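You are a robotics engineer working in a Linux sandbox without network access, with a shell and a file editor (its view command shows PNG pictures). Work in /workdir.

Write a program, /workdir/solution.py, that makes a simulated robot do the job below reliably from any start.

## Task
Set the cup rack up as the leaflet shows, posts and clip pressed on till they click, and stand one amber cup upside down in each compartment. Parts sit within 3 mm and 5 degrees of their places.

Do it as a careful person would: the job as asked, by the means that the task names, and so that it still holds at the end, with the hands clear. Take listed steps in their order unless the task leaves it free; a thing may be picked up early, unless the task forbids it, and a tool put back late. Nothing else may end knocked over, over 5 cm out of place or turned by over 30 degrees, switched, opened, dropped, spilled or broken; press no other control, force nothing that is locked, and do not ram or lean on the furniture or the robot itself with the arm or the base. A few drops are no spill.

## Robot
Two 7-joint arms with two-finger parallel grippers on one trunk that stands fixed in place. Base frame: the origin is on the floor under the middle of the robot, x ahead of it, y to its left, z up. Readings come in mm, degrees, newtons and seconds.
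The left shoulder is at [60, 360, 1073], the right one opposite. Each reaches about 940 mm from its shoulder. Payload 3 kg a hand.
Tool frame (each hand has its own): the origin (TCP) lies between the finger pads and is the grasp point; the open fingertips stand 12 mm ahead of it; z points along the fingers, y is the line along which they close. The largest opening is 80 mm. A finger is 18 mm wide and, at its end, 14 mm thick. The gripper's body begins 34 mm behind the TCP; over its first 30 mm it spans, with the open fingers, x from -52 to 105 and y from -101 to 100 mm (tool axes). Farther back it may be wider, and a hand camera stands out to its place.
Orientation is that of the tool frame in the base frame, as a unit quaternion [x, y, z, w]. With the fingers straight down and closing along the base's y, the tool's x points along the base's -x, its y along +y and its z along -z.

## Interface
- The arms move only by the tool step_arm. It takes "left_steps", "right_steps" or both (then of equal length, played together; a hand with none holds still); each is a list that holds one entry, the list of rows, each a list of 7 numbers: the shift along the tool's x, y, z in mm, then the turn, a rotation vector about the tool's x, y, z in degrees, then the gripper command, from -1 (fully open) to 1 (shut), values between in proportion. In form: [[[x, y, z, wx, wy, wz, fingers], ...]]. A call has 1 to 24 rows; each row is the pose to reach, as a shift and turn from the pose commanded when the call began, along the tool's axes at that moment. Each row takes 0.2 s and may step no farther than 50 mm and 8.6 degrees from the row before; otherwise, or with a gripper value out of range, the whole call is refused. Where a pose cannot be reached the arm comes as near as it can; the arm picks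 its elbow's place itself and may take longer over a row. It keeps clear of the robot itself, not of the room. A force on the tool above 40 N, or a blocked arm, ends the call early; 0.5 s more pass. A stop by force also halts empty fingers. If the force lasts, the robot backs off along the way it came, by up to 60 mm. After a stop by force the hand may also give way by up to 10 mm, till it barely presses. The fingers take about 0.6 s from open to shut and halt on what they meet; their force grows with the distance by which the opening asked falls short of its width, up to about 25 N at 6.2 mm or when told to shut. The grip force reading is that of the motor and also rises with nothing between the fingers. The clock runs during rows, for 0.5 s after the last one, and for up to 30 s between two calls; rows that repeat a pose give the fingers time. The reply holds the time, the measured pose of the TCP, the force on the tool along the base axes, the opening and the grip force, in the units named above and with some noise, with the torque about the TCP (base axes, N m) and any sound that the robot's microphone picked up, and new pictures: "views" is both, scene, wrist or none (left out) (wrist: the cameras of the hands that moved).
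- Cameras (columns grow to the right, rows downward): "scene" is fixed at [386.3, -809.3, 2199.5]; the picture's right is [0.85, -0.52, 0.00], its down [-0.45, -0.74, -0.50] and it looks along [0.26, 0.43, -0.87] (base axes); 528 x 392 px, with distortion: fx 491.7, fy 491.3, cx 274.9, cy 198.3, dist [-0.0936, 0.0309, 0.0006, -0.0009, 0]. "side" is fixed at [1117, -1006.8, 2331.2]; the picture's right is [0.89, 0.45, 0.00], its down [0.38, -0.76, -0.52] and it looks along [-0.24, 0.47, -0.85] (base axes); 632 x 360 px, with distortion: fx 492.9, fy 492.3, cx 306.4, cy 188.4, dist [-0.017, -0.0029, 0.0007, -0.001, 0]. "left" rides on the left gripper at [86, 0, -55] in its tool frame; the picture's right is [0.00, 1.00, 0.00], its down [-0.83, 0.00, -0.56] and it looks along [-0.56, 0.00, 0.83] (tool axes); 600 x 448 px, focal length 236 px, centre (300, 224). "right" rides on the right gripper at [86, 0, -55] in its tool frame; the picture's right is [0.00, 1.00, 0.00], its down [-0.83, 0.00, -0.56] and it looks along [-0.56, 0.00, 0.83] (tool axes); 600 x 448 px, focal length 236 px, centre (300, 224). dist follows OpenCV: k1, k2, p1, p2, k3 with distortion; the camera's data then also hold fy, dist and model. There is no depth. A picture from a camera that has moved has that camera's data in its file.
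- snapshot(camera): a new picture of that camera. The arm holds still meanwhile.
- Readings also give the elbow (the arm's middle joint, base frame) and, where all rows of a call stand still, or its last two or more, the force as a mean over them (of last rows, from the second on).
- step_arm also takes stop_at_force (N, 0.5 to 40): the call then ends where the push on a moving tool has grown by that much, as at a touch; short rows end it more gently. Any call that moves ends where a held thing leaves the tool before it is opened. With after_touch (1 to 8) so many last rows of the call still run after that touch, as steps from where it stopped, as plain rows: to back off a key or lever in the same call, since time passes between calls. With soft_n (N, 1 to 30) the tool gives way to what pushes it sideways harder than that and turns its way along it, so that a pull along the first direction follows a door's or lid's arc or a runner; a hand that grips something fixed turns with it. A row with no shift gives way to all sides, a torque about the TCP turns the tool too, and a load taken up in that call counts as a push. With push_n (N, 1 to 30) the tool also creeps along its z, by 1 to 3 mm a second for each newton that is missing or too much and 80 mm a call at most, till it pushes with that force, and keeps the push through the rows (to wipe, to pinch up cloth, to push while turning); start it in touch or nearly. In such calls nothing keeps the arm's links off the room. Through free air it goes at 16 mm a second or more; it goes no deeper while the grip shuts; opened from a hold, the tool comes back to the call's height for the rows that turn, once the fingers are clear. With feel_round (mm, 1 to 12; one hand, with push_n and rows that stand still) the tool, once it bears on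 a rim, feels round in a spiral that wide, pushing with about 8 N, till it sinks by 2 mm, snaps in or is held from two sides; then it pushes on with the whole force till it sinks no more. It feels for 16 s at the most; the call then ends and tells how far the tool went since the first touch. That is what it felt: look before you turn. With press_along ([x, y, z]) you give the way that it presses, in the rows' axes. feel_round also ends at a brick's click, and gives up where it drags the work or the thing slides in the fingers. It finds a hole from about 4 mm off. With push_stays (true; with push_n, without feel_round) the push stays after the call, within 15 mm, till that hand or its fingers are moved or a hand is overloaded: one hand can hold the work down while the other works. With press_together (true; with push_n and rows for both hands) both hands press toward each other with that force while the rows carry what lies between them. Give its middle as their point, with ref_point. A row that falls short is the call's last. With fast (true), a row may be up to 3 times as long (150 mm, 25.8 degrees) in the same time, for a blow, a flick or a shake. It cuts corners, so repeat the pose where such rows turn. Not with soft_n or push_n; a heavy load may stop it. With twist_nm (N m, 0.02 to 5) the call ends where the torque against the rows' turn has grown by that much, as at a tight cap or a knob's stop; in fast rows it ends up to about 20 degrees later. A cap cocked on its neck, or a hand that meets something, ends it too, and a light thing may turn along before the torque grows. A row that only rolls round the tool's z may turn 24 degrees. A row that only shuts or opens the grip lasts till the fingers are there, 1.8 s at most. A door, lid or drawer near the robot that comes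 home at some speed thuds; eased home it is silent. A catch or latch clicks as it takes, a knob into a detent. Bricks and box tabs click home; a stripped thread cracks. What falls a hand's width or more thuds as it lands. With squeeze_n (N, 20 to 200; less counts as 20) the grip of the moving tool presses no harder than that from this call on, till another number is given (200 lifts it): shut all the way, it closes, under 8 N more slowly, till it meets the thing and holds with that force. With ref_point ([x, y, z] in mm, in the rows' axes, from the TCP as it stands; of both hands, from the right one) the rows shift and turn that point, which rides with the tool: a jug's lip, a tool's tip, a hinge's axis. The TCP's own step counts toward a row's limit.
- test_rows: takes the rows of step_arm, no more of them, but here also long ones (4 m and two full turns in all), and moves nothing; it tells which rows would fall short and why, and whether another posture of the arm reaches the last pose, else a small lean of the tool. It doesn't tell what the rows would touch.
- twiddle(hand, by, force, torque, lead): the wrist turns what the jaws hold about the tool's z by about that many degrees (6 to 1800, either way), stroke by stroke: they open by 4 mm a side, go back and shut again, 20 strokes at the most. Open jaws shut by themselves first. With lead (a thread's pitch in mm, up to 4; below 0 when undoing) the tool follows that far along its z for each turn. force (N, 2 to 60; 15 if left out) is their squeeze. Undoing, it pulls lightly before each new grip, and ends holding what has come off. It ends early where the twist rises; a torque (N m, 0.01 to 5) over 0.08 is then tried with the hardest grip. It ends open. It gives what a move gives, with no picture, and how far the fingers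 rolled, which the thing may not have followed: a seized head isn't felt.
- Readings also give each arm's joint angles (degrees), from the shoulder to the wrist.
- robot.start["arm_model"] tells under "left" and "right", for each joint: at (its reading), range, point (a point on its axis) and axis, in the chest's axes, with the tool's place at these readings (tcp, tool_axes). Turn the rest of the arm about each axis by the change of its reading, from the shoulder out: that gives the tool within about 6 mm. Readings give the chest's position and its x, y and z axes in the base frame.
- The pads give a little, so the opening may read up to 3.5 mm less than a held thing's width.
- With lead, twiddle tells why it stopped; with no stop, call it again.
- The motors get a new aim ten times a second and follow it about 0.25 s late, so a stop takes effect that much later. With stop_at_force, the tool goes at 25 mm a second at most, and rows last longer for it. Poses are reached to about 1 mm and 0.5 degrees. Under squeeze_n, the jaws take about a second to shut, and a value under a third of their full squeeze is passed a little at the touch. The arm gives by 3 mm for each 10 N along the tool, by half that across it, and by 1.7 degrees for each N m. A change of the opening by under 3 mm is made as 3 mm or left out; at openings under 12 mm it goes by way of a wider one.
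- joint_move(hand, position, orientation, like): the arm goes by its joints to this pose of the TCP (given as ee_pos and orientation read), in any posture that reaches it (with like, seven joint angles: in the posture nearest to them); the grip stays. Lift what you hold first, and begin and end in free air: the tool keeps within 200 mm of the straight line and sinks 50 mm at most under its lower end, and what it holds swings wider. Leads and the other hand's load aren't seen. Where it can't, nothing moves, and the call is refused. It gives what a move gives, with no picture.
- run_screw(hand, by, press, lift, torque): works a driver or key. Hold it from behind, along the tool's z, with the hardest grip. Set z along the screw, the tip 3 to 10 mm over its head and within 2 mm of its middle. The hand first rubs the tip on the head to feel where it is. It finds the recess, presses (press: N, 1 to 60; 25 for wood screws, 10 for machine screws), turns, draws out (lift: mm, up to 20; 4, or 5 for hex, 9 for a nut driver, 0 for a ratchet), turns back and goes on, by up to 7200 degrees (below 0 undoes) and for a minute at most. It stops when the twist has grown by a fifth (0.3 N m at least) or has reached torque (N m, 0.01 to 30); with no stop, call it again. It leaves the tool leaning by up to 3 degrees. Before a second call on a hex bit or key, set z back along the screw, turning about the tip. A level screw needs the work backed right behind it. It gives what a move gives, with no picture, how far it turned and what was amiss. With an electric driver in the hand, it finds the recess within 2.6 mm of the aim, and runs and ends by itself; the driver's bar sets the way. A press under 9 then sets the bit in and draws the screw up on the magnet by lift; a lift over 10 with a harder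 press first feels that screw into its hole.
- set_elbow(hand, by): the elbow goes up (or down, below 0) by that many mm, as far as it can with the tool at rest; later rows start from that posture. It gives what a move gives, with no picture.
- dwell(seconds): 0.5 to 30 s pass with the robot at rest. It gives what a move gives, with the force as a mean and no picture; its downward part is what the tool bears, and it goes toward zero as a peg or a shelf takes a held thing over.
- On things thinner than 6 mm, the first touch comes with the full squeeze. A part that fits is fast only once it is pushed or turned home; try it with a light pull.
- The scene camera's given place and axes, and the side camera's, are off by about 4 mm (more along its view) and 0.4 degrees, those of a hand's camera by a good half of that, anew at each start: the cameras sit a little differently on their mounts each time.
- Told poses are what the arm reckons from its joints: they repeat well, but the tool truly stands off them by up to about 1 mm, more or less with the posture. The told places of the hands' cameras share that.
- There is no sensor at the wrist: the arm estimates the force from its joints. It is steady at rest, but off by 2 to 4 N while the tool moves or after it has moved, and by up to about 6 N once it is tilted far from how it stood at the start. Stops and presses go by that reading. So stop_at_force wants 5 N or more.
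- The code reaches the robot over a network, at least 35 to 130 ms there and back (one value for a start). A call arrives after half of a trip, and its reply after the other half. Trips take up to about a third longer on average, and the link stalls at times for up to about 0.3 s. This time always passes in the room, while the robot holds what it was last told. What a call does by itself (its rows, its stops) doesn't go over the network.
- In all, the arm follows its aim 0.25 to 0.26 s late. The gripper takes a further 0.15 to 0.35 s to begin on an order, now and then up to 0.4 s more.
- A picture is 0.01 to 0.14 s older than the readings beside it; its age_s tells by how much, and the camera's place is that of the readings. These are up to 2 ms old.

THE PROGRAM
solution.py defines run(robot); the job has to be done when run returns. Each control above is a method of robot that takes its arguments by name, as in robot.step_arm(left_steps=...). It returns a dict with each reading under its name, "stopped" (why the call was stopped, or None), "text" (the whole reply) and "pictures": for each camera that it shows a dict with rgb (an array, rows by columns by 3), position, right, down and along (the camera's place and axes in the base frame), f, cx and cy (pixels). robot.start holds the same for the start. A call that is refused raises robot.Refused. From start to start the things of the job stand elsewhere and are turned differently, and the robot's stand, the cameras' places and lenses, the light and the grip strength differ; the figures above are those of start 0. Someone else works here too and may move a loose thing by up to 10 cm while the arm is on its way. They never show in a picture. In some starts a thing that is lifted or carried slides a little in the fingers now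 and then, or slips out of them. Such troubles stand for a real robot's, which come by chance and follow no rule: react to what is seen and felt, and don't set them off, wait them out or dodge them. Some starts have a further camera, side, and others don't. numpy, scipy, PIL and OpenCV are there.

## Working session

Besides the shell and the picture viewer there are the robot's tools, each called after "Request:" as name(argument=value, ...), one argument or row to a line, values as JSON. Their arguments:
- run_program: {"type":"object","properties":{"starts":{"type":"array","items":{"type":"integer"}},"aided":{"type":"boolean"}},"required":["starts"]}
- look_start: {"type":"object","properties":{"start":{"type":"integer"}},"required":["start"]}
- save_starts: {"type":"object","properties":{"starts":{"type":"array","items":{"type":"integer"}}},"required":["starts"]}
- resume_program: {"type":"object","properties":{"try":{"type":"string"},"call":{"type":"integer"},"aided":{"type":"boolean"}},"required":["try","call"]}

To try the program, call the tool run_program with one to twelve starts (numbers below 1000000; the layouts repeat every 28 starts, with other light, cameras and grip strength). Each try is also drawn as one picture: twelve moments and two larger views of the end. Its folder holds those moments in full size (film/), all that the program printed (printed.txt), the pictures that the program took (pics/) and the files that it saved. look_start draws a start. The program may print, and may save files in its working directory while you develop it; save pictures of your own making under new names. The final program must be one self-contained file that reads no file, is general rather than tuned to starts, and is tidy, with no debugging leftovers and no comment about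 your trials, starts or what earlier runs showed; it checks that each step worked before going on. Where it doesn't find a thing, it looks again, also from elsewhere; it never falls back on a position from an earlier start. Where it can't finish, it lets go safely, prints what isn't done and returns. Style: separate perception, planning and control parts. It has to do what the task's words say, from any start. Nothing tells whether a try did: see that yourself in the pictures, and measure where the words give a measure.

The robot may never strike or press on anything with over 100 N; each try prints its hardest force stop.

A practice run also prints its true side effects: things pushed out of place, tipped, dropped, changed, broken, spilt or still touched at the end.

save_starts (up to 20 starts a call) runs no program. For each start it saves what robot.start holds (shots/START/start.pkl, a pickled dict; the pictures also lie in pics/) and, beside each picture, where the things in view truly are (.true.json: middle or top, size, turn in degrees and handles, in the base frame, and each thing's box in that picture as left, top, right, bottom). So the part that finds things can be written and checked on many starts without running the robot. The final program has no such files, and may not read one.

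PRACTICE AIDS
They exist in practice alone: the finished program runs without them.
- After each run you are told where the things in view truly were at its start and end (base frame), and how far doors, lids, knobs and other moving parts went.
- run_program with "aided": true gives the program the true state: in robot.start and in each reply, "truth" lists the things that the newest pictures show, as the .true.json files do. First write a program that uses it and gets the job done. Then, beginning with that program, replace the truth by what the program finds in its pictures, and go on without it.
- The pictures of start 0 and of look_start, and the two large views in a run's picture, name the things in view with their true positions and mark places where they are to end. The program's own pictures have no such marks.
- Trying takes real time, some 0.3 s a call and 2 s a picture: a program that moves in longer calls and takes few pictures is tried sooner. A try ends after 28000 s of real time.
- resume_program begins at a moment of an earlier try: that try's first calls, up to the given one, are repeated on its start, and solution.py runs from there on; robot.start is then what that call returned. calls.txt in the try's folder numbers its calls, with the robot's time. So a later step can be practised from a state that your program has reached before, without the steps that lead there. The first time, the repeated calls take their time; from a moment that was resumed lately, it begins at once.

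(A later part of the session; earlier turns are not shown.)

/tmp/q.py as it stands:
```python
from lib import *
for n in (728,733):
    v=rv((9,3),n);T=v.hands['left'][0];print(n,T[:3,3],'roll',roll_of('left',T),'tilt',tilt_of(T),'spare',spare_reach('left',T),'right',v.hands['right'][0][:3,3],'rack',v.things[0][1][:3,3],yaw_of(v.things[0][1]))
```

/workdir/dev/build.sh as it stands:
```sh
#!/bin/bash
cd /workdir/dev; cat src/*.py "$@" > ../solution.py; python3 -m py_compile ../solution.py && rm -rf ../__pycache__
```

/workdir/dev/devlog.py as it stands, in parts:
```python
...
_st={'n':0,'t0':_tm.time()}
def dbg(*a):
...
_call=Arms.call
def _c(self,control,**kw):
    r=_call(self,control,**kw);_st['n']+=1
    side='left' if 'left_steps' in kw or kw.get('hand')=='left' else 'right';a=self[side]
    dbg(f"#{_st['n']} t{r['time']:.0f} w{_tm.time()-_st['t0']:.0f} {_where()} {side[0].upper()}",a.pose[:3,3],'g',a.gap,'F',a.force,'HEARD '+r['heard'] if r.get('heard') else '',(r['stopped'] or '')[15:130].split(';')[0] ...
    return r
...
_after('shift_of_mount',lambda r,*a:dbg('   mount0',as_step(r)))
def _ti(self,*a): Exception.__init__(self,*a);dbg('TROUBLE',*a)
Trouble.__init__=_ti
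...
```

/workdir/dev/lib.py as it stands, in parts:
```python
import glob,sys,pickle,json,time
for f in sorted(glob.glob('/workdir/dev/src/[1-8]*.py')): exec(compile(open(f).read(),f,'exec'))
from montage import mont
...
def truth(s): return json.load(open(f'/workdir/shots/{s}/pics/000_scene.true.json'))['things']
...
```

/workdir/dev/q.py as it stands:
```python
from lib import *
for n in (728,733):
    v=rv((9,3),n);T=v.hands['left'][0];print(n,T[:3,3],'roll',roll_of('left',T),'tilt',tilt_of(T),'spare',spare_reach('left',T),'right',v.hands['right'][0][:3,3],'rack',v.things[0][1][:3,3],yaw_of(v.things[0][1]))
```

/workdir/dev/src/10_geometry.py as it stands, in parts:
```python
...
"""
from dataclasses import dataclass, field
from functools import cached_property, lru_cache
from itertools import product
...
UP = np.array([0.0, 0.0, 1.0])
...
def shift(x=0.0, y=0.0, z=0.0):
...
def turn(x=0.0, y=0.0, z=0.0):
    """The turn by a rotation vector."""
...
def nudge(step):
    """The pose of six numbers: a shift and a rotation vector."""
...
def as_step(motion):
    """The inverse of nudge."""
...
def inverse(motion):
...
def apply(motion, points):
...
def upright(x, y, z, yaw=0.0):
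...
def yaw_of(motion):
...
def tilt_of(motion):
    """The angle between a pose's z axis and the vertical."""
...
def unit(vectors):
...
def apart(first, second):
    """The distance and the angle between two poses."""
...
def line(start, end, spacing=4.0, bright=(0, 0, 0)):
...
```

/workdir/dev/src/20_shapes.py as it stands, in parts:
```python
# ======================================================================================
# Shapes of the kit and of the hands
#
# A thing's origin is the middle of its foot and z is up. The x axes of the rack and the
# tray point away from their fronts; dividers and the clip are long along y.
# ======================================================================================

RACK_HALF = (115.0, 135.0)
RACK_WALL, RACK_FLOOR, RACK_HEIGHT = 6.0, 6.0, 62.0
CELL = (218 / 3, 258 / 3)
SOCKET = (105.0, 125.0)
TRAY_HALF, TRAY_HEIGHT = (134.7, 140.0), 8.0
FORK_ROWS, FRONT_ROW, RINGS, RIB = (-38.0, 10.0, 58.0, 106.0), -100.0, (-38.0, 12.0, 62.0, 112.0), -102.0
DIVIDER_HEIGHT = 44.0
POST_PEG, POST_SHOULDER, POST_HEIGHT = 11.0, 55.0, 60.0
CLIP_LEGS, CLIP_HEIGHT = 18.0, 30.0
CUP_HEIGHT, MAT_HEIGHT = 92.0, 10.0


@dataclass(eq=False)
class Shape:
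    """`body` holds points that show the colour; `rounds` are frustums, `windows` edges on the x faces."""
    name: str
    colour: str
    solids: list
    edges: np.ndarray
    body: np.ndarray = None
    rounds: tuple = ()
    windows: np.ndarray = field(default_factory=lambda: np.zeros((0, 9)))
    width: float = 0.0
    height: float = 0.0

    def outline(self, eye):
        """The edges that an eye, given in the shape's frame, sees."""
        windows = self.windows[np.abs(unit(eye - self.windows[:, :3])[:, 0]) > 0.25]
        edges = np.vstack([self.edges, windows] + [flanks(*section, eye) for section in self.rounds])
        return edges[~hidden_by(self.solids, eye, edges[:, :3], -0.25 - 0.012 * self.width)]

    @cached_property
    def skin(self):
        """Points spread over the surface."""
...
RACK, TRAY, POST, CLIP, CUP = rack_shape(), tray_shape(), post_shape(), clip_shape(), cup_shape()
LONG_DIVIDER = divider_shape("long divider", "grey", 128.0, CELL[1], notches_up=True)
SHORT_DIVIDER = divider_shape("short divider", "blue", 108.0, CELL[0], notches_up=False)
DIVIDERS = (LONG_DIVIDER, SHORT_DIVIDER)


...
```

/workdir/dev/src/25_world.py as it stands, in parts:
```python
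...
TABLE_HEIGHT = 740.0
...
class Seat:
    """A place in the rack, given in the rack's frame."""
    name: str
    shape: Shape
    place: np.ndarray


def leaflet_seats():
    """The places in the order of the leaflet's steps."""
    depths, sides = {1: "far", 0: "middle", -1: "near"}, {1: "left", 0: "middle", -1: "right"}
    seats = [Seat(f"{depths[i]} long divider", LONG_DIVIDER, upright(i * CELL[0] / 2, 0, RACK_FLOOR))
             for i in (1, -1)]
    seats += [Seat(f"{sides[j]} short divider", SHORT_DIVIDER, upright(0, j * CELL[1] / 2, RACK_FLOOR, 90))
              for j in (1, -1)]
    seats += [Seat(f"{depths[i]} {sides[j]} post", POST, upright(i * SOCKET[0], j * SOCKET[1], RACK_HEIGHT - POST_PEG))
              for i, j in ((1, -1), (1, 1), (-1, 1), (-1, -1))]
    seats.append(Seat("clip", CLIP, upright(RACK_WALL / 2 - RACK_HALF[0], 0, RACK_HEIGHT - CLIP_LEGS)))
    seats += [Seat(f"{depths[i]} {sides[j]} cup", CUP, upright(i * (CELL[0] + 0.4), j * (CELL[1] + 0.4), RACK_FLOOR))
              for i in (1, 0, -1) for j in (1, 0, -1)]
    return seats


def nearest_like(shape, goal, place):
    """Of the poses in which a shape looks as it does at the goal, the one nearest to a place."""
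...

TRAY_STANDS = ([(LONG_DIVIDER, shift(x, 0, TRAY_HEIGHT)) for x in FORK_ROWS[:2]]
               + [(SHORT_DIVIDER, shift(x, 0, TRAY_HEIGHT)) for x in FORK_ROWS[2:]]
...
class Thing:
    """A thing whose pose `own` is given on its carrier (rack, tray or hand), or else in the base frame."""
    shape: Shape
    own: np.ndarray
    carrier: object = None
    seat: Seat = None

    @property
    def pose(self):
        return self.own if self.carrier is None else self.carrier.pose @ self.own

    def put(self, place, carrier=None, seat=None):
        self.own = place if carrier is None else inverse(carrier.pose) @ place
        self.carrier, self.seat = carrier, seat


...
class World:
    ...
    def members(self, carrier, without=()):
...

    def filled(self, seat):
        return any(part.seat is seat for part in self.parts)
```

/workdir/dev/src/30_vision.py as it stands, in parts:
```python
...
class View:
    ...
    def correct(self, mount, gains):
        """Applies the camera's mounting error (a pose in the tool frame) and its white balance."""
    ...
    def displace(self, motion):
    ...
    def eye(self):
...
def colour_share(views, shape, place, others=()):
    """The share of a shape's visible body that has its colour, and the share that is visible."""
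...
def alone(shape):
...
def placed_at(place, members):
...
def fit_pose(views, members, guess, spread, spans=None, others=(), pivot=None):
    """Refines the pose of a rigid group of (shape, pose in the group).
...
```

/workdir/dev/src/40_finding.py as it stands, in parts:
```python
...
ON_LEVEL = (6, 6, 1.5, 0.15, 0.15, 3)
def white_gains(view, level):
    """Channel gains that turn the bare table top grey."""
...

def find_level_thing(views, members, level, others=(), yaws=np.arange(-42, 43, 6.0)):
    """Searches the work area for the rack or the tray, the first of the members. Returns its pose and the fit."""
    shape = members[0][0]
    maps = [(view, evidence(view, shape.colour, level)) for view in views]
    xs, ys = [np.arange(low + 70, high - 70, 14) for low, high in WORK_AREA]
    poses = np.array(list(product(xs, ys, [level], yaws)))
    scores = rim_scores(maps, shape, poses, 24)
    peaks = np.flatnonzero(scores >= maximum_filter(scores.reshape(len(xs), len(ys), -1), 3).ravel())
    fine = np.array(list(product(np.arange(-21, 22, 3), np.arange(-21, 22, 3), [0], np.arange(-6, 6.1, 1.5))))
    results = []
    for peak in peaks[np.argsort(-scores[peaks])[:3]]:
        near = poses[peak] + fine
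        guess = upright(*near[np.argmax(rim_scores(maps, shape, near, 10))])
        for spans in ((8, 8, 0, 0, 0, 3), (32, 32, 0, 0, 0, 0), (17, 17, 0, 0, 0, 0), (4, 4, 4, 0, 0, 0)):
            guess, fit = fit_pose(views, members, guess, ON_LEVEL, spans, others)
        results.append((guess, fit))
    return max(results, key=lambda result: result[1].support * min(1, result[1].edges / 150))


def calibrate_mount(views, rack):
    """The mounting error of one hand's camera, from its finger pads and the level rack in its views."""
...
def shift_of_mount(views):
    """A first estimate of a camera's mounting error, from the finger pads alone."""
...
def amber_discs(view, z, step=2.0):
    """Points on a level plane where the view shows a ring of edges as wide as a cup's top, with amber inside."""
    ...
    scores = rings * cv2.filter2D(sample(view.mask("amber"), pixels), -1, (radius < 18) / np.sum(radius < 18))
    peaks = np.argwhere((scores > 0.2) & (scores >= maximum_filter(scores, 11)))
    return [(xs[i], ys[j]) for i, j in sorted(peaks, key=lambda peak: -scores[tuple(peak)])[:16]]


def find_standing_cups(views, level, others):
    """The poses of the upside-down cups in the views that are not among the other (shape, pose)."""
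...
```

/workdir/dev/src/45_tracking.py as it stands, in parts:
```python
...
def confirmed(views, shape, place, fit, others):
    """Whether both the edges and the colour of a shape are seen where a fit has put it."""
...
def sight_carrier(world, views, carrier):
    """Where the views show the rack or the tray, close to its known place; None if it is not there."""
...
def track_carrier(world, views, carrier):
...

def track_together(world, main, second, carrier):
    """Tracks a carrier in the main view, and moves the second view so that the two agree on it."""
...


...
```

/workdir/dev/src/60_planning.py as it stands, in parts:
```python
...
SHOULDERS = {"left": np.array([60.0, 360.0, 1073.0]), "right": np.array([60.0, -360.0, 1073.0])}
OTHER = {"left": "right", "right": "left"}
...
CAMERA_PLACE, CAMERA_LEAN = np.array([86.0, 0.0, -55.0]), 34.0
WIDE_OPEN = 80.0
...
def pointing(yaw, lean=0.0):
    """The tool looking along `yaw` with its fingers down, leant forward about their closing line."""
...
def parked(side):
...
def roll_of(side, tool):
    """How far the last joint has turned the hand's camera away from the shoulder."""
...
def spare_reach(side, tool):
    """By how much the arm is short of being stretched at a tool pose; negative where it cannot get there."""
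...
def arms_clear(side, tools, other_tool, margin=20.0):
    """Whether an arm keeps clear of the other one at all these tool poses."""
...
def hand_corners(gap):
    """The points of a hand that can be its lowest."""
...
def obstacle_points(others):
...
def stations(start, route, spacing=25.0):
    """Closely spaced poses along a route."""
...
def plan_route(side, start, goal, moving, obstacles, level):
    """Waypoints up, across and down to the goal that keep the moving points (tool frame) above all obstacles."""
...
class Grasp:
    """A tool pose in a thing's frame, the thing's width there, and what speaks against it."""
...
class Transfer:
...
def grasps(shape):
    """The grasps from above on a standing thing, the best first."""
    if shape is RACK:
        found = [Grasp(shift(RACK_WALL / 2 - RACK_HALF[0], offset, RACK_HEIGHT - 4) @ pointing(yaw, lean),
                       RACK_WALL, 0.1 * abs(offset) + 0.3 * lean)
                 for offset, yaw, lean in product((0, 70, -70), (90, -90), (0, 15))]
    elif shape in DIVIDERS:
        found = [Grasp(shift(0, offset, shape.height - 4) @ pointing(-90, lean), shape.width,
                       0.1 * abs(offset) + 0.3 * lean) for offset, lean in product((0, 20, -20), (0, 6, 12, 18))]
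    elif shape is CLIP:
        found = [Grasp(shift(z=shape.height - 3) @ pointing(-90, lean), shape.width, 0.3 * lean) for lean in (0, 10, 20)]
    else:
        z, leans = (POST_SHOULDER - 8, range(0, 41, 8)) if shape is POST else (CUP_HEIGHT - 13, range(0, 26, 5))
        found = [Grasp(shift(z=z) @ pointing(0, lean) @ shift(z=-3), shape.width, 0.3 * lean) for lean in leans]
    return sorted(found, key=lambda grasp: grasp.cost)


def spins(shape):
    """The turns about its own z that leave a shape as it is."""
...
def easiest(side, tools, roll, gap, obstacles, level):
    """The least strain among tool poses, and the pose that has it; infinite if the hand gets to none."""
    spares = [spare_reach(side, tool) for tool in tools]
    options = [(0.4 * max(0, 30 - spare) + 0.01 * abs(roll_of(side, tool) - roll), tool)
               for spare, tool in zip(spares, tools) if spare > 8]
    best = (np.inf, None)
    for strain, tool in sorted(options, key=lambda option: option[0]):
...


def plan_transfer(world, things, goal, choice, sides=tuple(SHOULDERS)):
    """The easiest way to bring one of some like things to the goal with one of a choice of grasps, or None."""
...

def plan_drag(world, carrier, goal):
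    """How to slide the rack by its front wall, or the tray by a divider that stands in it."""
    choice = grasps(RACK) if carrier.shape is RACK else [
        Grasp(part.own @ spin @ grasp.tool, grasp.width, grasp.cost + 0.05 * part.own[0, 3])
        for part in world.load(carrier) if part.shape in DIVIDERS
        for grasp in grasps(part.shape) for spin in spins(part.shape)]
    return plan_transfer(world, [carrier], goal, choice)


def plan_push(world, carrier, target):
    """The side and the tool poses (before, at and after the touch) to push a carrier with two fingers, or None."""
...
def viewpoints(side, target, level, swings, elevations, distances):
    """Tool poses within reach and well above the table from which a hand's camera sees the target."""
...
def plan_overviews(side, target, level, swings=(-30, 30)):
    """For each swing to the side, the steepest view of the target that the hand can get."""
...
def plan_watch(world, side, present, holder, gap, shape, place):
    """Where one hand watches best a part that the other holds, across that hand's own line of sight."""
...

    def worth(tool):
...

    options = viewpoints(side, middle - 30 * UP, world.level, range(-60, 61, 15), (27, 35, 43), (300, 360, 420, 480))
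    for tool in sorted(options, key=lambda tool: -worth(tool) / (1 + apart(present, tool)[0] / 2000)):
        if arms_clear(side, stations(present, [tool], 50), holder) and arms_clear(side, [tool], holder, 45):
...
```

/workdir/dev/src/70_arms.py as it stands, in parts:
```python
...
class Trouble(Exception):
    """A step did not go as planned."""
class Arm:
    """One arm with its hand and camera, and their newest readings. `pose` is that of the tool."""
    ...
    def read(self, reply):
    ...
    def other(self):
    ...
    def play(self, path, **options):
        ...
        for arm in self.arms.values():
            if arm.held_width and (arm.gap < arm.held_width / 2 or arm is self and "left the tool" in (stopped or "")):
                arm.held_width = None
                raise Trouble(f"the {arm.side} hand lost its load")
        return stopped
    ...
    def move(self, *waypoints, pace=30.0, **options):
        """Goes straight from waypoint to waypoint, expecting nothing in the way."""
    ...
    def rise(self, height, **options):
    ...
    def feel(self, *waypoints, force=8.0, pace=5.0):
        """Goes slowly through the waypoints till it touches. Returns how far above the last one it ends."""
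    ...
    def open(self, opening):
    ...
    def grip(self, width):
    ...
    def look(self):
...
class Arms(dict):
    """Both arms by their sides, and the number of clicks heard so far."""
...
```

```bash
cd /workdir/dev; rm q.py; python3 - <<'E'
import re
def sub(path, old, new, n=1):
    s=open(path).read(); assert s.count(old)>=1, (path, old); open(path,'w').write(s.replace(old,new) if n==0 else s.replace(old,new,n))
sub('src/10_geometry.py','from dataclasses','from collections import Counter\nfrom dataclasses')
sub('src/10_geometry.py','cached_property, lru_cache','cached_property, lru_cache, partial')
sub('src/20_shapes.py','DIVIDERS = (LONG_DIVIDER, SHORT_DIVIDER)\n','DIVIDERS, PUSH_FITS = (LONG_DIVIDER, SHORT_DIVIDER), (POST, CLIP)\n')
W='src/25_world.py'
sub(W,'''    place: np.ndarray


def leaflet''','''    place: np.ndarray

    @property
    def depth(self):
        return RACK_HEIGHT - self.place[2, 3]

    def holds(self, own, slack=0.0):
        """Whether a part with this pose in the rack sits here. Slots and sockets guide dividers and posts."""
        error = inverse(nearest_like(self.shape, self.place, own)) @ own
        play = 2.2 if self.shape in (CUP, CLIP) else 4.0
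        return np.hypot(*error[:2, 3]) < play + slack and abs(error[2, 3]) < 4 + slack and tilt_of(error) < 4 + slack


def leaflet''')
sub(W,'''TRAY_STANDS = (''','''SEATS = leaflet_seats()
TRAY_STANDS = (''')
sub(W,'''    seat: Seat = None

''','''    seat: Seat = None
    clicked: bool = False

''')
s=open(W).read()
s=s[:s.index('    def filled(')]+'''    def loose(self, shape):
        return [part for part in self.parts if part.shape is shape and not part.seat]

    def open_seats(self):
        return [seat for seat in SEATS if not any(part.seat is seat for part in self.parts)]

    def free_places(self, shape):
        """The stands in the tray and the seats in the rack, as (carrier, pose on it), that no known part is in."""
        places = [(self.tray, own) for kind, own in TRAY_STANDS if kind is shape]
        places += [(self.rack, seat.place) for seat in SEATS if seat.shape is shape]
        return [(carrier, own) for carrier, own in places
                if all(apart(part.own, own)[0] > 20 for part in self.load(carrier) if part.shape is shape)]

    def add(self, shape, place):
        """Takes note of a part, with the carrier that it stands on and the seat that it sits in."""
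        part = Thing(shape, place)
        for carrier, half in ((self.tray, TRAY_HALF), (self.rack, RACK_HALF)):
            if carrier and np.all(np.abs(apply(inverse(carrier.pose), place[:3, 3])[:2]) < half):
                part.put(place, carrier)
        if part.carrier is self.rack:
            part.seat = next((seat for seat in self.open_seats() if seat.shape is shape and seat.holds(part.own)), None)
        self.parts.append(part)


'''
open(W,'w').write(s)

T='src/45_tracking.py'
s=open(T).read()
s=s[:s.index('def track_together')]+'''def find_carrier(world, views, carrier):
    """Looks for the rack or the tray all over the work area."""
    yaws = yaw_of(carrier.pose) + np.arange(-42, 43, 6.0)
    others = world.others(carrier, *world.load(carrier))
    place, fit = find_level_thing(views, world.members(carrier), world.level, others, yaws, carrier.pose)
    found = confirmed(views, carrier.shape, place, fit, others + placed_at(place, world.members(carrier)[1:]))
    if found:
        carrier.put(place)
    return found


def track_together(world, main, second, carrier):
    """Tracks a carrier in the main view, and moves the second view so that the two agree on it."""
    first, again = (sight_carrier(world, [view], carrier) for view in (main, second))
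    if first is None or again is None or apart(first, again)[0] > 7:
        return False
    carrier.put(first)
    second.displace(first @ inverse(again))
    return True


def track_part(world, views, part, spread, searches, pivot=None):
    """Updates a part's pose by the best of some searches, each given by its spans. Returns whether it is seen."""
    others = world.others(part)
    results = [fit_pose(views, alone(part.shape), part.pose, spread, spans, others, pivot) for spans in searches]
    place, fit = max(results, key=lambda result: result[1].support)
    seen = confirmed(views, part.shape, place, fit, others)
    if seen:
        part.put(place, part.carrier, part.seat)
    return seen


def track_standing(world, views, part):
    return track_part(world, views, part, (2, 2, 0.5, 0.2, 0.2, 1), [(5, 5, 0, 0, 0, 0), (10, 14, 0, 0, 0, 0)])


def track_seated(world, views, part):
    return track_part(world, views, part, (3, 3, 3, 1.5, 1.5, 1.5), [None, (5, 5, 8, 0, 0, 0)])


def track_held(world, views, part):
    """Between the pads, a part can slide along them and turn about their closing line."""
    searches = [(3, 0, 3, 0, 3, 0), (14, 0, 14, 0, 14, 0)]
    return track_part(world, views, part, (4, 1, 4, 1, 5, 1), searches, part.carrier.pose)


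def forget_missing(world, views, carrier):
    """Drops the loose parts on a carrier (None: on the table) that the views do not show where they were."""
    for part in world.load(carrier):
        if not part.seat and not track_standing(world, views, part):
            world.parts.remove(part)


def find_standing_parts(world, views, shape):
    """Adds the parts of a shape that stand upright in the views and are not known yet."""
    if shape is CUP:
        for place in find_standing_cups(views, world.level, world.others()):
            world.add(CUP, place)
        return
    for carrier, own in world.free_places(shape):
        part = Thing(shape, own, carrier)
        if track_standing(world, views, part):
            world.add(shape, part.pose)


'''
open(T,'w').write(s)

F='src/40_finding.py'
sub(F,'''def find_level_thing(views, members, level, others=(), yaws=np.arange(-42, 43, 6.0)):''','''def find_level_thing(views, members, level, others=(), last_seen=None):''')
sub(F,'''    poses = np.array(list(product(xs, ys, [level], yaws)))''','''    yaws = np.arange(-42, 43, 6.0) + (0 if last_seen is None else yaw_of(last_seen))
    poses = np.array(list(product(xs, ys, [level], yaws)))''')
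sub(F,'''    results = []
    for peak in''','''    results = [] if last_seen is None else [fit_pose(views, members, last_seen, ON_LEVEL, (9, 9, 0, 0, 0, 3), others)]
    for peak in''')
sub(T,'''    yaws = yaw_of(carrier.pose) + np.arange(-42, 43, 6.0)
''','')
sub(T,'others, yaws, carrier.pose)','others, carrier.pose)')
sub(F,'scores > 0.2','scores > 0.27')

P='src/60_planning.py'
sub(P,'''        found = [Grasp(shift(RACK_WALL / 2 - RACK_HALF[0], offset, RACK_HEIGHT - 4) @ pointing(yaw, lean),
                       RACK_WALL, 0.1 * abs(offset) + 0.3 * lean)
                 for offset, yaw, lean in product((0, 70, -70), (90, -90), (0, 15))]''','''        found = [Grasp(shift(RACK_WALL / 2 - RACK_HALF[0], offset, RACK_HEIGHT - 4 + up) @ pointing(yaw, lean),
                       RACK_WALL, 0.1 * abs(offset) + 0.3 * abs(lean) + up)
                 for offset, yaw, lean, up in product((0, 70, -70), (90, -90), (0, 15, -15, -30), (0, 9))]''')
sub(P,'''                       0.1 * abs(offset) + 0.3 * lean) for offset, lean in product((0, 20, -20), (0, 6, 12, 18))]''','''                       0.15 * abs(offset) + 0.3 * abs(lean))
                 for offset, lean in product((0, 20, -20, 40, -40), range(-30, 19, 6))]''')
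sub(P,'''        found = [Grasp(shift(z=shape.height - 3) @ pointing(-90, lean), shape.width, 0.3 * lean) for lean in (0, 10, 20)]''','''        found = [Grasp(shift(z=shape.height - 3) @ pointing(-90, lean), shape.width, 0.3 * abs(lean))
                 for lean in range(-30, 21, 10)]''')
sub(P,'''(CUP_HEIGHT - 13, range(0, 26, 5))
        found = [Grasp(shift(z=z) @ pointing(0, lean) @ shift(z=-3), shape.width, 0.3 * lean) for lean in leans]''','''(CUP_HEIGHT - 13, range(-30, 26, 5))
        found = [Grasp(shift(z=z) @ pointing(0, lean) @ shift(z=-3), shape.width, 0.3 * abs(lean)) for lean in leans]''')
sub(P,'''    spares = [spare_reach(side, tool) for tool in tools]
    options = [(0.4 * max(0, 30 - spare) + 0.01 * abs(roll_of(side, tool) - roll), tool)
               for spare, tool in zip(spares, tools) if spare > 8]
''','''    postures = [(spare_reach(side, tool), roll_of(side, tool), tool) for tool in tools]
    options = [(0.4 * max(0, 30 - spare) + 0.01 * abs(own - roll) + 0.1 * max(0, abs(own - 45) - 135), tool)
               for spare, own, tool in postures if spare > 8]
''')
sub(P,'''def plan_drag(''','''def plan_delivery(world, side, part, goal):
    """The tool pose that brings a held part to the goal, or None."""
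    tools = [goal @ spin @ inverse(part.own) for spin in spins(part.shape)]
    obstacles = obstacle_points(world.others(part))
    return easiest(side, tools, roll_of(side, part.carrier.pose), part.shape.width + 10, obstacles, world.level)[1]


def plan_press(world, part):
    """The side and the tool pose that set the shut fingertips on top of a part, or None."""
    obstacles = obstacle_points(world.others(part))
    for lean, side in product((0, 8, 16, 24), SHOULDERS):
        tools = [part.pose @ shift(z=part.shape.height) @ pointing(yaw, lean) @ shift(z=-12) for yaw in range(0, 360, 30)]
        tool = easiest(side, tools, 0.0, 0.0, obstacles, world.level)[1]
        if tool is not None:
            return side, tool
    return None


def plan_drag(''')
sub(P,'''    """How to slide the rack by its front wall, or the tray by a divider that stands in it."""
    choice = grasps(RACK) if carrier.shape is RACK else [
        Grasp(part.own @ spin @ grasp.tool, grasp.width, grasp.cost + 0.05 * part.own[0, 3])
        for part in world.load(carrier) if part.shape in DIVIDERS
        for grasp in grasps(part.shape) for spin in spins(part.shape)]
    return plan_transfer(world, [carrier], goal, choice)''','''    """How to slide the rack by its front wall, or the tray by a divider or else a post that stands in it."""
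    def handles(shapes):
        return [Grasp(part.own @ spin @ grasp.tool, grasp.width, grasp.cost + 0.05 * part.own[0, 3] + abs(part.own[1, 3]))
                for part in world.load(carrier) if part.shape in shapes
                for grasp in grasps(part.shape) for spin in spins(part.shape)]

    choices = [grasps(RACK)] if carrier.shape is RACK else [handles(DIVIDERS), handles([POST])]
    return next(filter(None, (plan_transfer(world, [carrier], goal, choice) for choice in choices)), None)''')
sub(P,'''    options = viewpoints(side, middle - 30 * UP, world.level, range(-60, 61, 15), (27, 35, 43), (300, 360, 420, 480))
    for tool in sorted(options, key=lambda tool: -worth(tool) / (1 + apart(present, tool)[0] / 2000)):''','''    def effort(tool):
        return 0.85 if tool is present else 1 + apart(present, tool)[0] / 2000

    options = [*viewpoints(side, middle - 30 * UP, world.level, range(-60, 61, 15), (27, 35, 43), (300, 360, 420, 480))]
    if unit(apply(turn(y=CAMERA_LEAN), apply(inverse(present), middle) - CAMERA_PLACE))[2] > 0.93:
        options.append(present)
    for tool in sorted(options, key=lambda tool: -worth(tool) / effort(tool)):''')

A='src/70_arms.py'
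sub(A,'''            if arm.held_width and (arm.gap < arm.held_width / 2 or arm is self and "left the tool" in (stopped or "")):
                arm.held_width = None
                raise Trouble(f"the {arm.side} hand lost its load")''','''            if arm.held_width and (arm.gap < arm.held_width - 2 or arm is self and "left the tool" in (stopped or "")):
                arm.held_width = None
                raise Trouble(f"the load slipped in the {arm.side} hand")''')

S='src/80_skills.py'
open(S,'w').write('''# ======================================================================================
# Control: skills
# ======================================================================================

LOOKOUTS = {name: np.array([790.0, y, TABLE_HEIGHT + 30]) for name, y in (("left", 200), ("middle", -100), ("right", -400))}
SWINGS = ((-30, 30), (-10, 45), (-45, 10))
SAFE_HEIGHT = 165.0


class Worker:
    """The robot at the table, with what it knows of the things there."""

    def __init__(self, robot):
        self.arms, self.world = Arms(robot), World()
        self.setbacks, self.taken_at = 0, None

    @property
    def holder(self):
        return next((arm for arm in self.arms.values() if self.world.load(arm)), None)

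    # Moving about

    def route(self, arm, goal):
        load = self.world.load(arm)
        moving = [hand_corners(max(arm.gap, arm.opening))] + [apply(part.own, part.shape.skin[::4]) for part in load]
        obstacles = obstacle_points(self.world.others(*load))
        return plan_route(arm.side, arm.pose, goal, np.vstack(moving), obstacles, self.world.level)

    def clear_way(self, arm, route):
        """Parks the other hand if it is in the way of a route."""
        if not arms_clear(arm.side, stations(arm.pose, route, 50), arm.other.pose):
            if arm.other.held_width:
                raise Trouble("the arms are in each other's way")
            arm.other.move(*self.route(arm.other, parked(arm.other.side)), pace=40)

    def go(self, arm, goal):
        """Takes a hand to a pose over everything on the table."""
        route = self.route(arm, goal)
        self.clear_way(arm, route)
        arm.move(*route, pace=24 if arm.held_width else 40)

    def look_from(self, arm, tool):
        self.stand_by(arm, tool)
        return arm.look()

    def stand_by(self, arm, tool):
        """Takes a hand to a pose with its fingers, if they are empty, out of its camera's way."""
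        opening = arm.opening if arm.held_width else WIDE_OPEN
        if max(apart(arm.pose, tool)) > 3 or opening != arm.opening:
            arm.opening = opening
            self.go(arm, tool)

    # Finding things

    def overviews(self, arm, near):
        tools = plan_overviews(arm.side, near, self.world.level, SWINGS[self.setbacks % len(SWINGS)])
        if not tools:
            raise Trouble(f"the {arm.side} hand gets no view")
        return [self.look_from(arm, tool) for tool in tools]

    def calibrate(self, arm, near):
        """Finds the rack with one hand's camera, and from it that camera's errors."""
        views = self.overviews(arm, near)
        mount, gains = shift_of_mount(views) @ arm.mount, white_gains(views[0], self.world.level)
        for view in views:
            view.correct(mount, gains)
        rack, fit = find_level_thing(views, alone(RACK), self.world.level)
        if not confirmed(views, RACK, rack, fit, ()):
            raise Trouble("the rack is not in sight")
        error, rack = calibrate_mount(views, upright(*rack[:3, 3], yaw_of(rack)))
        arm.mount, arm.gains = error @ mount, gains
        return rack

    def survey(self):
        """Finds the rack, the cups, and the tray with the parts in its stands."""
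        world, left, right = self.world, self.arms["left"], self.arms["right"]
        world.rack, world.parts = None, []
        rack = self.calibrate(right, LOOKOUTS["middle"])
        views = self.overviews(right, LOOKOUTS["right"])
        again = self.calibrate(left, rack[:3, 3] + 30 * UP)
        world.level, world.rack = (rack[2, 3] + again[2, 3]) / 2, Thing(RACK, again)
        find_standing_parts(world, views, CUP)
        views = self.overviews(left, LOOKOUTS["left"])
        tray, fit = find_level_thing(views, alone(TRAY) + TRAY_STANDS, world.level, world.others())
        if not confirmed(views, TRAY, tray, fit, world.others()):
            raise Trouble("the tray is not in sight")
        world.tray = Thing(TRAY, tray)
        world.parts += [Thing(shape, own, world.tray) for shape, own in TRAY_STANDS]

    def review_carrier(self, arm, carrier):
        views = self.overviews(arm, carrier.pose[:3, 3] + 30 * UP)
        if not find_carrier(self.world, views, carrier):
            raise Trouble(f"the {carrier.shape.name} is not in sight")
        return views

    def review(self):
        """Looks over the table anew; with a part in the hand, only at the rack."""
        world, left, right = self.world, self.arms["left"], self.arms["right"]
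        if self.holder:
            self.review_carrier(self.holder, world.rack)
            return
        for arm, carrier in ((right, world.rack), (left, world.tray), (right, None)):
            views = self.review_carrier(arm, carrier) if carrier else self.overviews(arm, LOOKOUTS["right"])
            forget_missing(world, views, carrier)
            for shape in world.missing():
                find_standing_parts(world, views, shape)

    def back_off(self):
        """After a setback: raises the hands, with the fingers off everything but a part that they still hold."""
        self.setbacks += 1
        for arm in self.arms.values():
            load = self.world.load(arm)
            if load:
                arm.open(0.0)
            if load and arm.gap > 1.5:
                arm.held_width = arm.gap
            elif not arm.opening:
                self.world.parts = [part for part in self.world.parts if part not in load]
                arm.open(min(arm.gap + 12, WIDE_OPEN))
            if arm.pose[2, 3] < self.world.level + SAFE_HEIGHT - 5:
                arm.rise(self.world.level + SAFE_HEIGHT - arm.pose[2, 3], pace=12)

    # Taking

    def lower_fingers(self, arm, tool):
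        if arm.feel(shift(z=28) @ tool, tool) > 3:
            raise Trouble("the fingers met something on their way down")

    def take(self, transfer):
        """Shuts the fingers on a thing, after a last look from just above it."""
        arm, thing = self.arms[transfer.side], transfer.thing
        grasp = inverse(thing.pose) @ transfer.take
        arm.opening = transfer.grasp.opening
        self.clear_way(arm, [shift(z=80) @ transfer.take, shift(z=80) @ transfer.leave, transfer.leave])
        self.go(arm, shift(z=50) @ transfer.take)
        views = [arm.look()]
        if thing.shape in (RACK, TRAY):
            seen = track_carrier(self.world, views, thing)
        else:
            if thing.carrier:
                track_carrier(self.world, views, thing.carrier)
            seen = track_standing(self.world, views, thing)
        if not seen:
            raise Trouble(f"the {thing.shape.name} is not where it was")
        self.lower_fingers(arm, thing.pose @ grasp)
        arm.grip(transfer.grasp.width)
        self.taken_at = arm.pose
        return arm

    def drag(self, transfer, goal):
        arm, carrier = self.take(transfer), transfer.thing
        start = upright(*carrier.pose[:2, 3], goal[2, 3], yaw_of(carrier.pose))
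        arm.move(goal @ inverse(start) @ arm.pose, pace=8)
        carrier.put(goal)
        arm.open(transfer.grasp.opening)
        arm.rise(70)
        if not track_carrier(self.world, [arm.look()], carrier):
            raise Trouble(f"the {carrier.shape.name} did not follow the hand")

    def push(self, carrier, target):
        plan = plan_push(self.world, carrier, target)
        if not plan:
            raise Trouble(f"there is no room to push the {carrier.shape.name}")
        arm, planned_for = self.arms[plan[0]], carrier.pose
        if not track_carrier(self.world, [self.look_from(arm, shift(z=70) @ plan[1])], carrier):
            raise Trouble(f"the {carrier.shape.name} is not where it was")
        before, touch, after = (shift(*(carrier.pose - planned_for)[:2, 3]) @ tool for tool in plan[1:])
        self.lower_fingers(arm, before)
        arm.feel(after, force=25)
        carrier.put(shift(*(arm.pose - touch)[:2, 3]) @ carrier.pose)
        back = before @ inverse(touch) @ arm.pose
        arm.move(back, shift(z=90) @ back, pace=15)
        if not track_carrier(self.world, [arm.look()], carrier):
            raise Trouble(f"the {carrier.shape.name} did not follow the hand")

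    def fetch(self, seat):
        """Takes a loose part for a seat out of its stand; one that is in the way there comes first."""
        world, goal = self.world, self.world.rack.pose @ seat.place
        loose = world.loose(seat.shape)
        in_the_way = [part for part in loose if apart(part.pose, goal)[0] < 30]
        transfer = plan_transfer(world, in_the_way or loose, goal, grasps(seat.shape))
        if not transfer:
            raise Trouble(f"no {seat.shape.name} is {'within reach' if loose else 'in sight'}")
        arm, part = self.take(transfer), transfer.thing
        part.put(part.pose, arm)
        arm.rise(25, pace=6)

    def release(self, arm):
        arm.open(arm.gap + 11)
        arm.rise(60, pace=15)

    def put_back(self, arm):
        """Sets the held part down where it was taken."""
        self.go(arm, shift(z=40) @ self.taken_at)
        arm.feel(shift(z=-4) @ self.taken_at)
        self.world.parts.remove(*self.world.load(arm))
        self.release(arm)

    # Seating

    def both_views(self, arm):
        views = [arm.look(), arm.other.look()]
        if not track_together(self.world, *views, self.world.rack):
            raise Trouble("the rack is not where it was")
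        return views

    def insert(self, arm, part, seat):
        """Lines the held part up over its seat, as both cameras see it, and lowers it in."""
        overrun, slack = 4.0, seat.depth / 2 if part.shape in PUSH_FITS else 3.5
        for _ in range(4):
            if not track_held(self.world, self.both_views(arm), part):
                self.put_back(arm)
                raise Trouble(f"the {part.shape.name} is not seen in the hand")
            tool = nearest_like(part.shape, self.world.rack.pose @ seat.place, part.pose) @ inverse(part.own)
            entry = shift(z=seat.depth) @ tool
            distance, angle = apart(arm.pose, shift(z=10) @ entry)
            if distance > 5 or angle > 3:
                arm.move(shift(z=20) @ entry, shift(z=10) @ entry, pace=6)
            elif arm.feel(shift(z=14) @ entry, entry, shift(z=-overrun) @ tool) < overrun + slack:
                return
            else:
                arm.rise(entry[2, 3] + 10 - arm.pose[2, 3], pace=6)
        raise Trouble(f"the {part.shape.name} does not go in")

    def press(self, arm, clicks):
        """Presses straight down, harder and harder, till a new click is heard, and eases off again."""
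        start, ordered = arm.pose[2, 3], 0.0
        while self.arms.clicks == clicks and arm.force[2] < 31 and start - arm.pose[2, 3] < 10 and ordered < 30:
            step = 6.0 if arm.force[2] < 12 else 2.5
            if arm.play([shift(z=-step * share) @ arm.pose for share in (0.3, 0.6, 1, 1)]):
                return
            ordered += step
        if ordered:
            arm.play([shift(z=ordered - (start - arm.pose[2, 3])) @ arm.pose] * 3)

    def press_home(self, part):
        """Presses with the fingertips on a part that sits in its place but has not clicked."""
        plan = plan_press(self.world, part)
        if not plan:
            raise Trouble(f"there is no room to press the {part.shape.name}")
        arm, touch = self.arms[plan[0]], inverse(part.pose) @ plan[1]
        arm.opening, clicks = 0.0, self.arms.clicks
        self.go(arm, shift(z=45) @ part.pose @ touch)
        if not track_carrier(self.world, [arm.look()], self.world.rack):
            raise Trouble("the rack is not where it was")
        arm.feel(shift(z=15) @ part.pose @ touch, shift(z=-6) @ part.pose @ touch)
        self.press(arm, clicks)
        arm.rise(60, pace=15)
        part.clicked = self.arms.clicks > clicks

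    def fill(self, seat):
        """Brings a part to its seat and checks that it sits there."""
        if not self.holder:
            self.fetch(seat)
        world, arm, watcher = self.world, self.holder, self.holder.other
        part, = world.load(arm)
        tool = plan_delivery(world, arm.side, part, world.rack.pose @ seat.place)
        if tool is None:
            self.put_back(arm)
            raise Trouble("the seat is out of reach")
        self.go(arm, shift(z=seat.depth + 10) @ tool)
        self.stand_by(watcher, plan_watch(world, watcher.side, watcher.pose, arm.pose, arm.gap, part.shape, part.pose))
        clicks = self.arms.clicks
        self.insert(arm, part, seat)
        if part.shape in PUSH_FITS:
            self.press(arm, clicks)
        part.clicked = part.shape in PUSH_FITS and self.arms.clicks > clicks
        part.put(nearest_like(part.shape, world.rack.pose @ seat.place, part.pose), world.rack, seat)
        self.release(arm)
        sits = track_seated(world, self.both_views(arm), part) and seat.holds(part.own)
        if part.clicked:
            part.own = seat.place
        elif not sits:
            part.seat = None
            raise Trouble(f"the {part.shape.name} does not sit right")

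    def inspect(self):
        """Checks from both sides that the cups still stand in the middles of their compartments."""
        world = self.world
        doubtful = [part for part in world.load(world.rack) if part.shape is CUP and part.seat]
        for arm in self.arms.values():
            if doubtful:
                views = self.review_carrier(arm, world.rack)
                doubtful = [cup for cup in doubtful
                            if not (track_standing(world, views, cup) and cup.seat.holds(cup.own, slack=0.6))]
        for cup in doubtful:
            cup.seat = None


''')
sub(W,'''    def free_places(''','''    def missing(self):
        """The shapes of which fewer parts are known than the rack takes."""
        return list(Counter(seat.shape for seat in SEATS) - Counter(part.shape for part in self.parts))

    def free_places(''')
open('src/90_job.py','w').write('''# ======================================================================================
# The job
# ======================================================================================

RACK_WORKPLACE = (695.0, -122.0)
TRAY_WORK_DEPTH = 720.0
MOST_TRIES = 6


class Job:
    """Works through the leaflet, choosing each step from what is known of the table at that time."""

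    def __init__(self, robot):
        self.worker = Worker(robot)
        self.world = self.worker.world
        self.tries, self.homes, self.inspected = Counter(), {}, False

    def survey(self):
        self.worker.survey()
        self.homes = {carrier: carrier.pose[:3, 3] for carrier in (self.world.tray, self.world.rack)}

    def inspect(self):
        self.worker.inspect()
        self.inspected = not self.world.open_seats()

    def drawing_near(self, carrier):
        """The step, if one is needed, that slides the rack or the tray to where the hands reach all of it."""
        place = upright(*carrier.pose[:2, 3], self.world.level, yaw_of(carrier.pose))
        if carrier.shape is RACK:
            goal = upright(*RACK_WORKPLACE, self.world.level)
        else:
            goal = place @ shift(min(0, TRAY_WORK_DEPTH - place[0, 3]) / place[0, 0])
        distance, angle = apart(place, goal)
        transfer = (distance > 10 or angle > 4) and not self.worker.holder and plan_drag(self.world, carrier, goal)
        if transfer:
            yield f"drawing the {carrier.shape.name} near", partial(self.worker.drag, transfer, goal)

    def pushing_back(self, carrier):
        if np.hypot(*(carrier.pose[:3, 3] - self.homes[carrier])[:2]) > 22:
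            yield f"pushing the {carrier.shape.name} back", partial(self.worker.push, carrier, self.homes[carrier])

    def steps(self):
        """The steps that are due, the most urgent first, as (words, action)."""
        worker, world = self.worker, self.world
        if not self.homes:
            yield "finding the rack and the tray", self.survey
            return
        seats = world.open_seats()
        due = [seat for seat in seats if seat.shape is seats[0].shape and self.tries[seat.name] < MOST_TRIES]
        if worker.holder:
            shape = world.load(worker.holder)[0].shape
            yield from ((seat.name, partial(worker.fill, seat)) for seat in due if seat.shape is shape)
            yield "putting the held part down", partial(worker.put_back, worker.holder)
            return
        for part in world.parts:
            if part.seat and part.shape in PUSH_FITS and not part.clicked:
                yield f"the click of the {part.seat.name}", partial(worker.press_home, part)
        if due:
            yield from self.drawing_near(world.rack)
        if due and due[0].shape in DIVIDERS:
            yield from self.drawing_near(world.tray)
        if not due or due[0].shape is CUP:
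            yield from self.pushing_back(world.tray)
        yield from ((seat.name, partial(worker.fill, seat)) for seat in due)
        if not seats and not self.inspected:
            yield "the last check of the cups", self.inspect
        yield from self.pushing_back(world.rack)

    def attempt(self, words, action):
        try:
            action()
        except Trouble as trouble:
            print(f"{words}: {trouble}")
            return False
        return True

    def recover(self):
        self.worker.back_off()
        if self.homes:
            self.worker.review()

    def withdraw(self):
        self.worker.back_off()
        for arm in self.worker.arms.values():
            if not arm.held_width:
                self.worker.stand_by(arm, parked(arm.side))

    def work(self):
        while step := next((step for step in self.steps() if self.tries[step[0]] < MOST_TRIES), None):
            self.tries[step[0]] += 1
            if not self.attempt(*step):
                any(self.attempt("looking again", self.recover) for _ in SWINGS)
        any(self.attempt("withdrawing the hands", self.withdraw) for _ in range(MOST_TRIES))
        left = dict.fromkeys([words for words, _ in self.steps()] + [seat.name for seat in self.world.open_seats()])
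        print("Not done: " + "; ".join(left) if left else "The rack is set up and filled.")


def run(robot):
    Job(robot).work()
''')
D='devlog.py'
sub(D,'''    r=_call(self,control,**kw);_st['n']+=1
''','''    r=_call(self,control,**kw);_st['n']+=1;_st['text']=r.get('text')
''')
sub(D,'''dbg('TROUBLE',*a)''','''dbg('TROUBLE',*a);(('short' in a[0]) or a[0][0]!='t' or 'row' in a[0]) and dbg('TEXT',repr(_st.get('text')))''')
open(D,'a').write('''_holds=Seat.holds
def _h(self,own,slack=0.0):
    r=_holds(self,own,slack);e=as_step(inverse(nearest_like(self.shape,self.place,own))@own)
    if np.linalg.norm(e[:3])<25: dbg('    sits' if r else '    OFF',self.name,(own-self.place)[:3,3],e[3:])
    return r
Seat.holds=_h
_att=Job.attempt
def _a(self,words,action):
    if not words.endswith(('cup','post','divider','clip')): dbg('==',words)
    return _att(self,words,action)
Job.attempt=_a
_run=run
def run(robot):
    try: _run(robot)
    except Exception: dbg(_tb.format_exc());raise
    finally: print('calls',_st['n'],'wall',round(_tm.time()-_st['t0']))
''')
E
./build.sh devlog.py; python3 -c "import pyflakes" 2>&1; sed -i 's/\[1-8\]\*.py/*.py/' lib.py; python3 -c "from lib import *; print(len(SEATS))"
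```

```text
Traceback (most recent call last):
  File "<string>", line 1, in <module>
    import pyflakes
ModuleNotFoundError: No module named 'pyflakes'
18
```

```bash
cd /workdir/dev; cat > ed.py <<'E'
def sub(path, old, new):
    path='/workdir/dev/'+path; s=open(path).read(); assert s.count(old)==1, (path, s.count(old), old); open(path,'w').write(s.replace(old,new))
G,SH,W,V,F,ST,T,P,A,S,J,D=['src/'+n+'.py' for n in '10_geometry 20_shapes 25_world 30_vision 40_finding 42_strays 45_tracking 60_planning 70_arms 80_skills 90_job'.split()]+['devlog.py']
E
python3 - <<'E'
from ed import *
sub(T,'''def forget_missing(world, views, carrier):
    """Drops the loose parts on a carrier (None: on the table) that the views do not show where they were."""
    for part in world.load(carrier):
        if not part.seat and not track_standing(world, views, part):
            world.parts.remove(part)
''','''def forget_missing(world, views):
    """Drops the loose parts whose places the views show well, but without them."""
    for part in list(world.parts):
        close = min(np.linalg.norm(view.eye - part.pose[:3, 3]) for view in views) < 430
        if close and not part.seat and colour_share(views, part.shape, part.pose, world.others(part))[1] > 0.4:
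            if not track_standing(world, views, part):
                world.parts.remove(part)
''')
sub(S,'forget_missing(world, views, carrier)','forget_missing(world, views)')
sub(S,'''        if thing.shape in (RACK, TRAY):
            seen = track_carrier(self.world, views, thing)
        else:
            if thing.carrier:
                track_carrier(self.world, views, thing.carrier)
            seen = track_standing(self.world, views, thing)
        if not seen:
''','''        if not track_before_taking(self.world, views, thing):
''')
sub(S,'''        views = [arm.look()]
        if not track_before_taking(self.world, views, thing):''','''        if not track_before_taking(self.world, [arm.look()], thing):''')
sub(T,'''def forget_missing(''','''def track_before_taking(world, views, thing):
    """Updates a thing and what carries it. A part that is not there is forgotten."""
    if thing.shape in (RACK, TRAY):
        return track_carrier(world, views, thing)
    if thing.carrier:
        track_carrier(world, views, thing.carrier)
    if not track_standing(world, views, thing):
        world.parts.remove(thing)
    return thing in world.parts


def forget_missing(''')
E
cat > mock.py <<'E'
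from lib import *
import lib
class Mock:
    class Refused(Exception): pass
    def __init__(s,n):
        s.start=pickle.load(open(f'/workdir/shots/{n}/start.pkl','rb'));s.t=0;s.calls=0;s.looks=0;s.minspare=999
        s.T={h:pose(s.start[h+'_ee_pos'],Rotation.from_quat(s.start[h+'_orientation']).as_matrix()) for h in SHOULDERS};s.gap={h:80. for h in SHOULDERS};s.width=0
    def step_arm(s,left_steps=None,right_steps=None,**kw):
        for h,st in(('left',left_steps),('right',right_steps)):
            if st:
                assert len(st[0])<=24;prev=np.eye(4)
                for r in st[0]:
                    d,a=apart(prev,nudge(r));assert d<=50 and a<=8.6,(d,a);prev=nudge(r)
                    s.minspare=min(s.minspare,spare_reach(h,s.T[h]@prev))
                    if not arms_clear(h,[s.T[h]@prev],s.T[OTHER[h]],-10): s.clash=True
                s.T[h]=s.T[h]@prev;g=(1-r[6])*40;s.gap[h]=g if g>0 else s.width;s.t+=.2*len(st[0])+.6
        s.calls+=1;r=dict(stopped=None,heard='snap',time=s.t)
        for h in SHOULDERS: r.update({h+'_ee_pos':s.T[h][:3,3],h+'_orientation':Rotation.from_matrix(s.T[h][:3,:3]).as_quat(),h+'_finger_gap':s.gap[h],h+'_wrist_force':[0,0,0]})
        return r
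def go(n,drack=(0,0,0),dtray=(0,0,0),verbose=True):
    R=Mock(n);tr=truth(n);R.clash=False;plans=[]
    def survey(w):
        W=w.world;W.level=740.5;g=lambda nm:[t for t in tr if t['name']==nm]
        r=g('cup rack')[0];W.rack=Thing(RACK,upright(*r['centre'][:2],W.level,(r['yaw']+180)%180-90)@upright(*drack[:2],0,drack[2]))
        ds=g('long divider')+g('short divider');d=min(ds,key=lambda t:t['centre'][0])
        W.tray=Thing(TRAY,upright(*d['centre'][:2],W.level,(d['yaw']+180)%180-90)@shift(38)@upright(*dtray[:2],0,dtray[2]))
        W.parts=[Thing(CUP,shift(775+80*i,-420+84*j,750.5)) for i in(-1,0,1) for j in(-1,0,1)]+[Thing(s,o,W.tray) for s,o in TRAY_STANDS]
    Worker.survey=survey;Arm.look=lambda s:setattr(R,'looks',R.looks+1)
    for f in 'track_carrier find_carrier track_together track_part'.split(): setattr(lib,f,lambda *a:True)
    lib.forget_missing=lib.find_standing_parts=lambda *a:None
    def take(w,t): R.width=t.grasp.width-1;plans.append(f'{t.side[0].upper()}{t.cost:.0f}');return _take(w,t)
    Worker.take=take;t=time.time();J=Job(R);J.work()
    print(n,'t',round(R.t),R.calls,R.looks,'spare',round(R.minspare,1),'CLASH'*R.clash,'cpu',round(time.time()-t),*plans)
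_take=Worker.take
if __name__=='__main__':
    for n in map(int,sys.argv[1:]): go(n)
E
python3 mock.py 0 1 2 3 4 5 6 7 8 9 10 11 12 13 14 15 16 17 | grep -v "is set up"
```

```text
0 t 510 197 100 spare 22.2  cpu 5 R1 L-1 R12 L1 L1 L17 R0 L5 L0 L3 L1 R2 R1 R1 R1 R1 R1 R4 R3 R4
1 t 521 199 100 spare 22.2  cpu 6 R1 L-1 L14 L1 L1 L17 R3 L5 L0 L3 L1 R2 R1 R1 R1 R1 R1 R4 R3 R4
2 t 519 199 100 spare 22.2  cpu 6 R1 L-1 L13 L1 L1 L15 R0 L5 L0 L3 L1 R2 R1 R1 R1 R1 R1 R4 R3 R4
3 t 520 199 100 spare 22.2  cpu 6 R1 L-1 L13 L1 L1 L15 R0 L5 L0 L3 L1 R2 R1 R1 R1 R1 R1 R4 R3 R4
4 t 527 201 100 spare 22.2  cpu 6 R1 L-1 L13 L1 L1 L18 R2 L5 L0 L3 L1 R2 R1 R1 R1 R1 R1 R4 R3 R4
5 t 519 199 100 spare 22.2  cpu 6 R1 L-1 L13 L1 L1 L16 R0 L5 L0 L3 L1 R2 R1 R1 R1 R1 R1 R4 R3 R4
6 t 513 197 100 spare 22.2  cpu 6 R1 L-1 R12 L1 L1 L15 R0 L5 L0 L3 L1 R2 R1 R1 R1 R1 R1 R4 R3 R4
7 t 527 201 100 spare 22.1  cpu 6 R1 L-1 L13 L1 L1 L19 R2 L5 L0 L3 L1 R2 R1 R1 R1 R1 R1 R4 R3 R4
8 t 513 198 100 spare 22.2  cpu 6 R1 L-1 R12 L1 L1 L17 R0 L5 L0 L3 L1 R2 R1 R1 R1 R1 R1 R4 R3 R4
9 t 519 199 100 spare 22.2  cpu 6 R1 L-1 L13 L1 L1 L15 R0 L5 L0 L3 L1 R2 R1 R1 R1 R1 R1 R4 R3 R4
10 t 512 197 100 spare 22.2  cpu 6 R1 L-1 R12 L1 L1 L16 R0 L5 L0 L3 L1 R2 R1 R1 R1 R1 R1 R4 R3 R4
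11 t 521 199 100 spare 22.2  cpu 6 R1 L-1 L13 L1 L1 L15 R0 L5 L0 L3 L1 R2 R1 R1 R1 R1 R1 R4 R3 R4
12 t 521 199 100 spare 22.2  cpu 6 R1 L-1 L13 L1 L1 L17 R1 L5 L0 L3 L1 R2 R1 R1 R1 R1 R1 R4 R3 R4
13 t 514 197 100 spare 22.2  cpu 6 R1 L-1 R13 L1 L1 L17 R0 L5 L0 L3 L1 R2 R1 R1 R1 R1 R1 R4 R3 R4
14 t 522 199 100 spare 22.2  cpu 6 R1 L-1 L14 L1 L1 L16 R4 L5 L0 L3 L1 R2 R1 R1 R1 R1 R1 R4 R3 R4
15 t 519 199 100 spare 22.2  cpu 6 R1 L-1 L13 L1 L1 L17 R0 L5 L0 L3 L1 R2 R1 R1 R1 R1 R1 R4 R3 R4
16 t 522 200 100 spare 22.2  cpu 6 R1 L-1 L13 L1 L1 L15 R2 L5 L0 L3 L1 R2 R1 R1 R1 R1 R1 R4 R3 R4
17 t 515 198 100 spare 22.2  cpu 6 R1 L-1 R11 L1 L1 L16 R0 L5 L0 L3 R1 R2 R1 R1 R1 R1 R1 R4 R3 R4
```

```bash
cd /workdir/dev; python3 - <<'E'
from ed import *
sub(W,'''90))
              for j in (1, -1)]''','''90))
              for j in (-1, 1)]''')
E
python3 mock.py 0 1 2 4 7 | grep -v "is set up"; ./build.sh devlog.py
```

```text
0 t 505 195 100 spare 16.2  cpu 6 R1 L-1 R12 L1 L14 L7 R0 L5 L0 L3 L1 R2 R1 R1 R1 R1 R1 R4 R3 R4
1 t 520 199 100 spare 22.2  cpu 6 R1 L-1 L14 L1 L14 L4 R3 L5 L0 L3 L1 R2 R1 R1 R1 R1 R1 R4 R3 R4
2 t 514 197 100 spare 20.2  cpu 6 R1 L-1 L13 L1 L14 L5 R0 L5 L0 L3 L1 R2 R1 R1 R1 R1 R1 R4 R3 R4
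4 t 521 199 100 spare 22.2  cpu 6 R1 L-1 L13 L1 L14 L3 R2 L5 L0 L3 L1 R2 R1 R1 R1 R1 R1 R4 R3 R4
7 t 520 199 100 spare 22.2  cpu 6 R1 L-1 L13 L1 L14 L4 R2 L5 L0 L3 L1 R2 R1 R1 R1 R1 R1 R4 R3 R4
```

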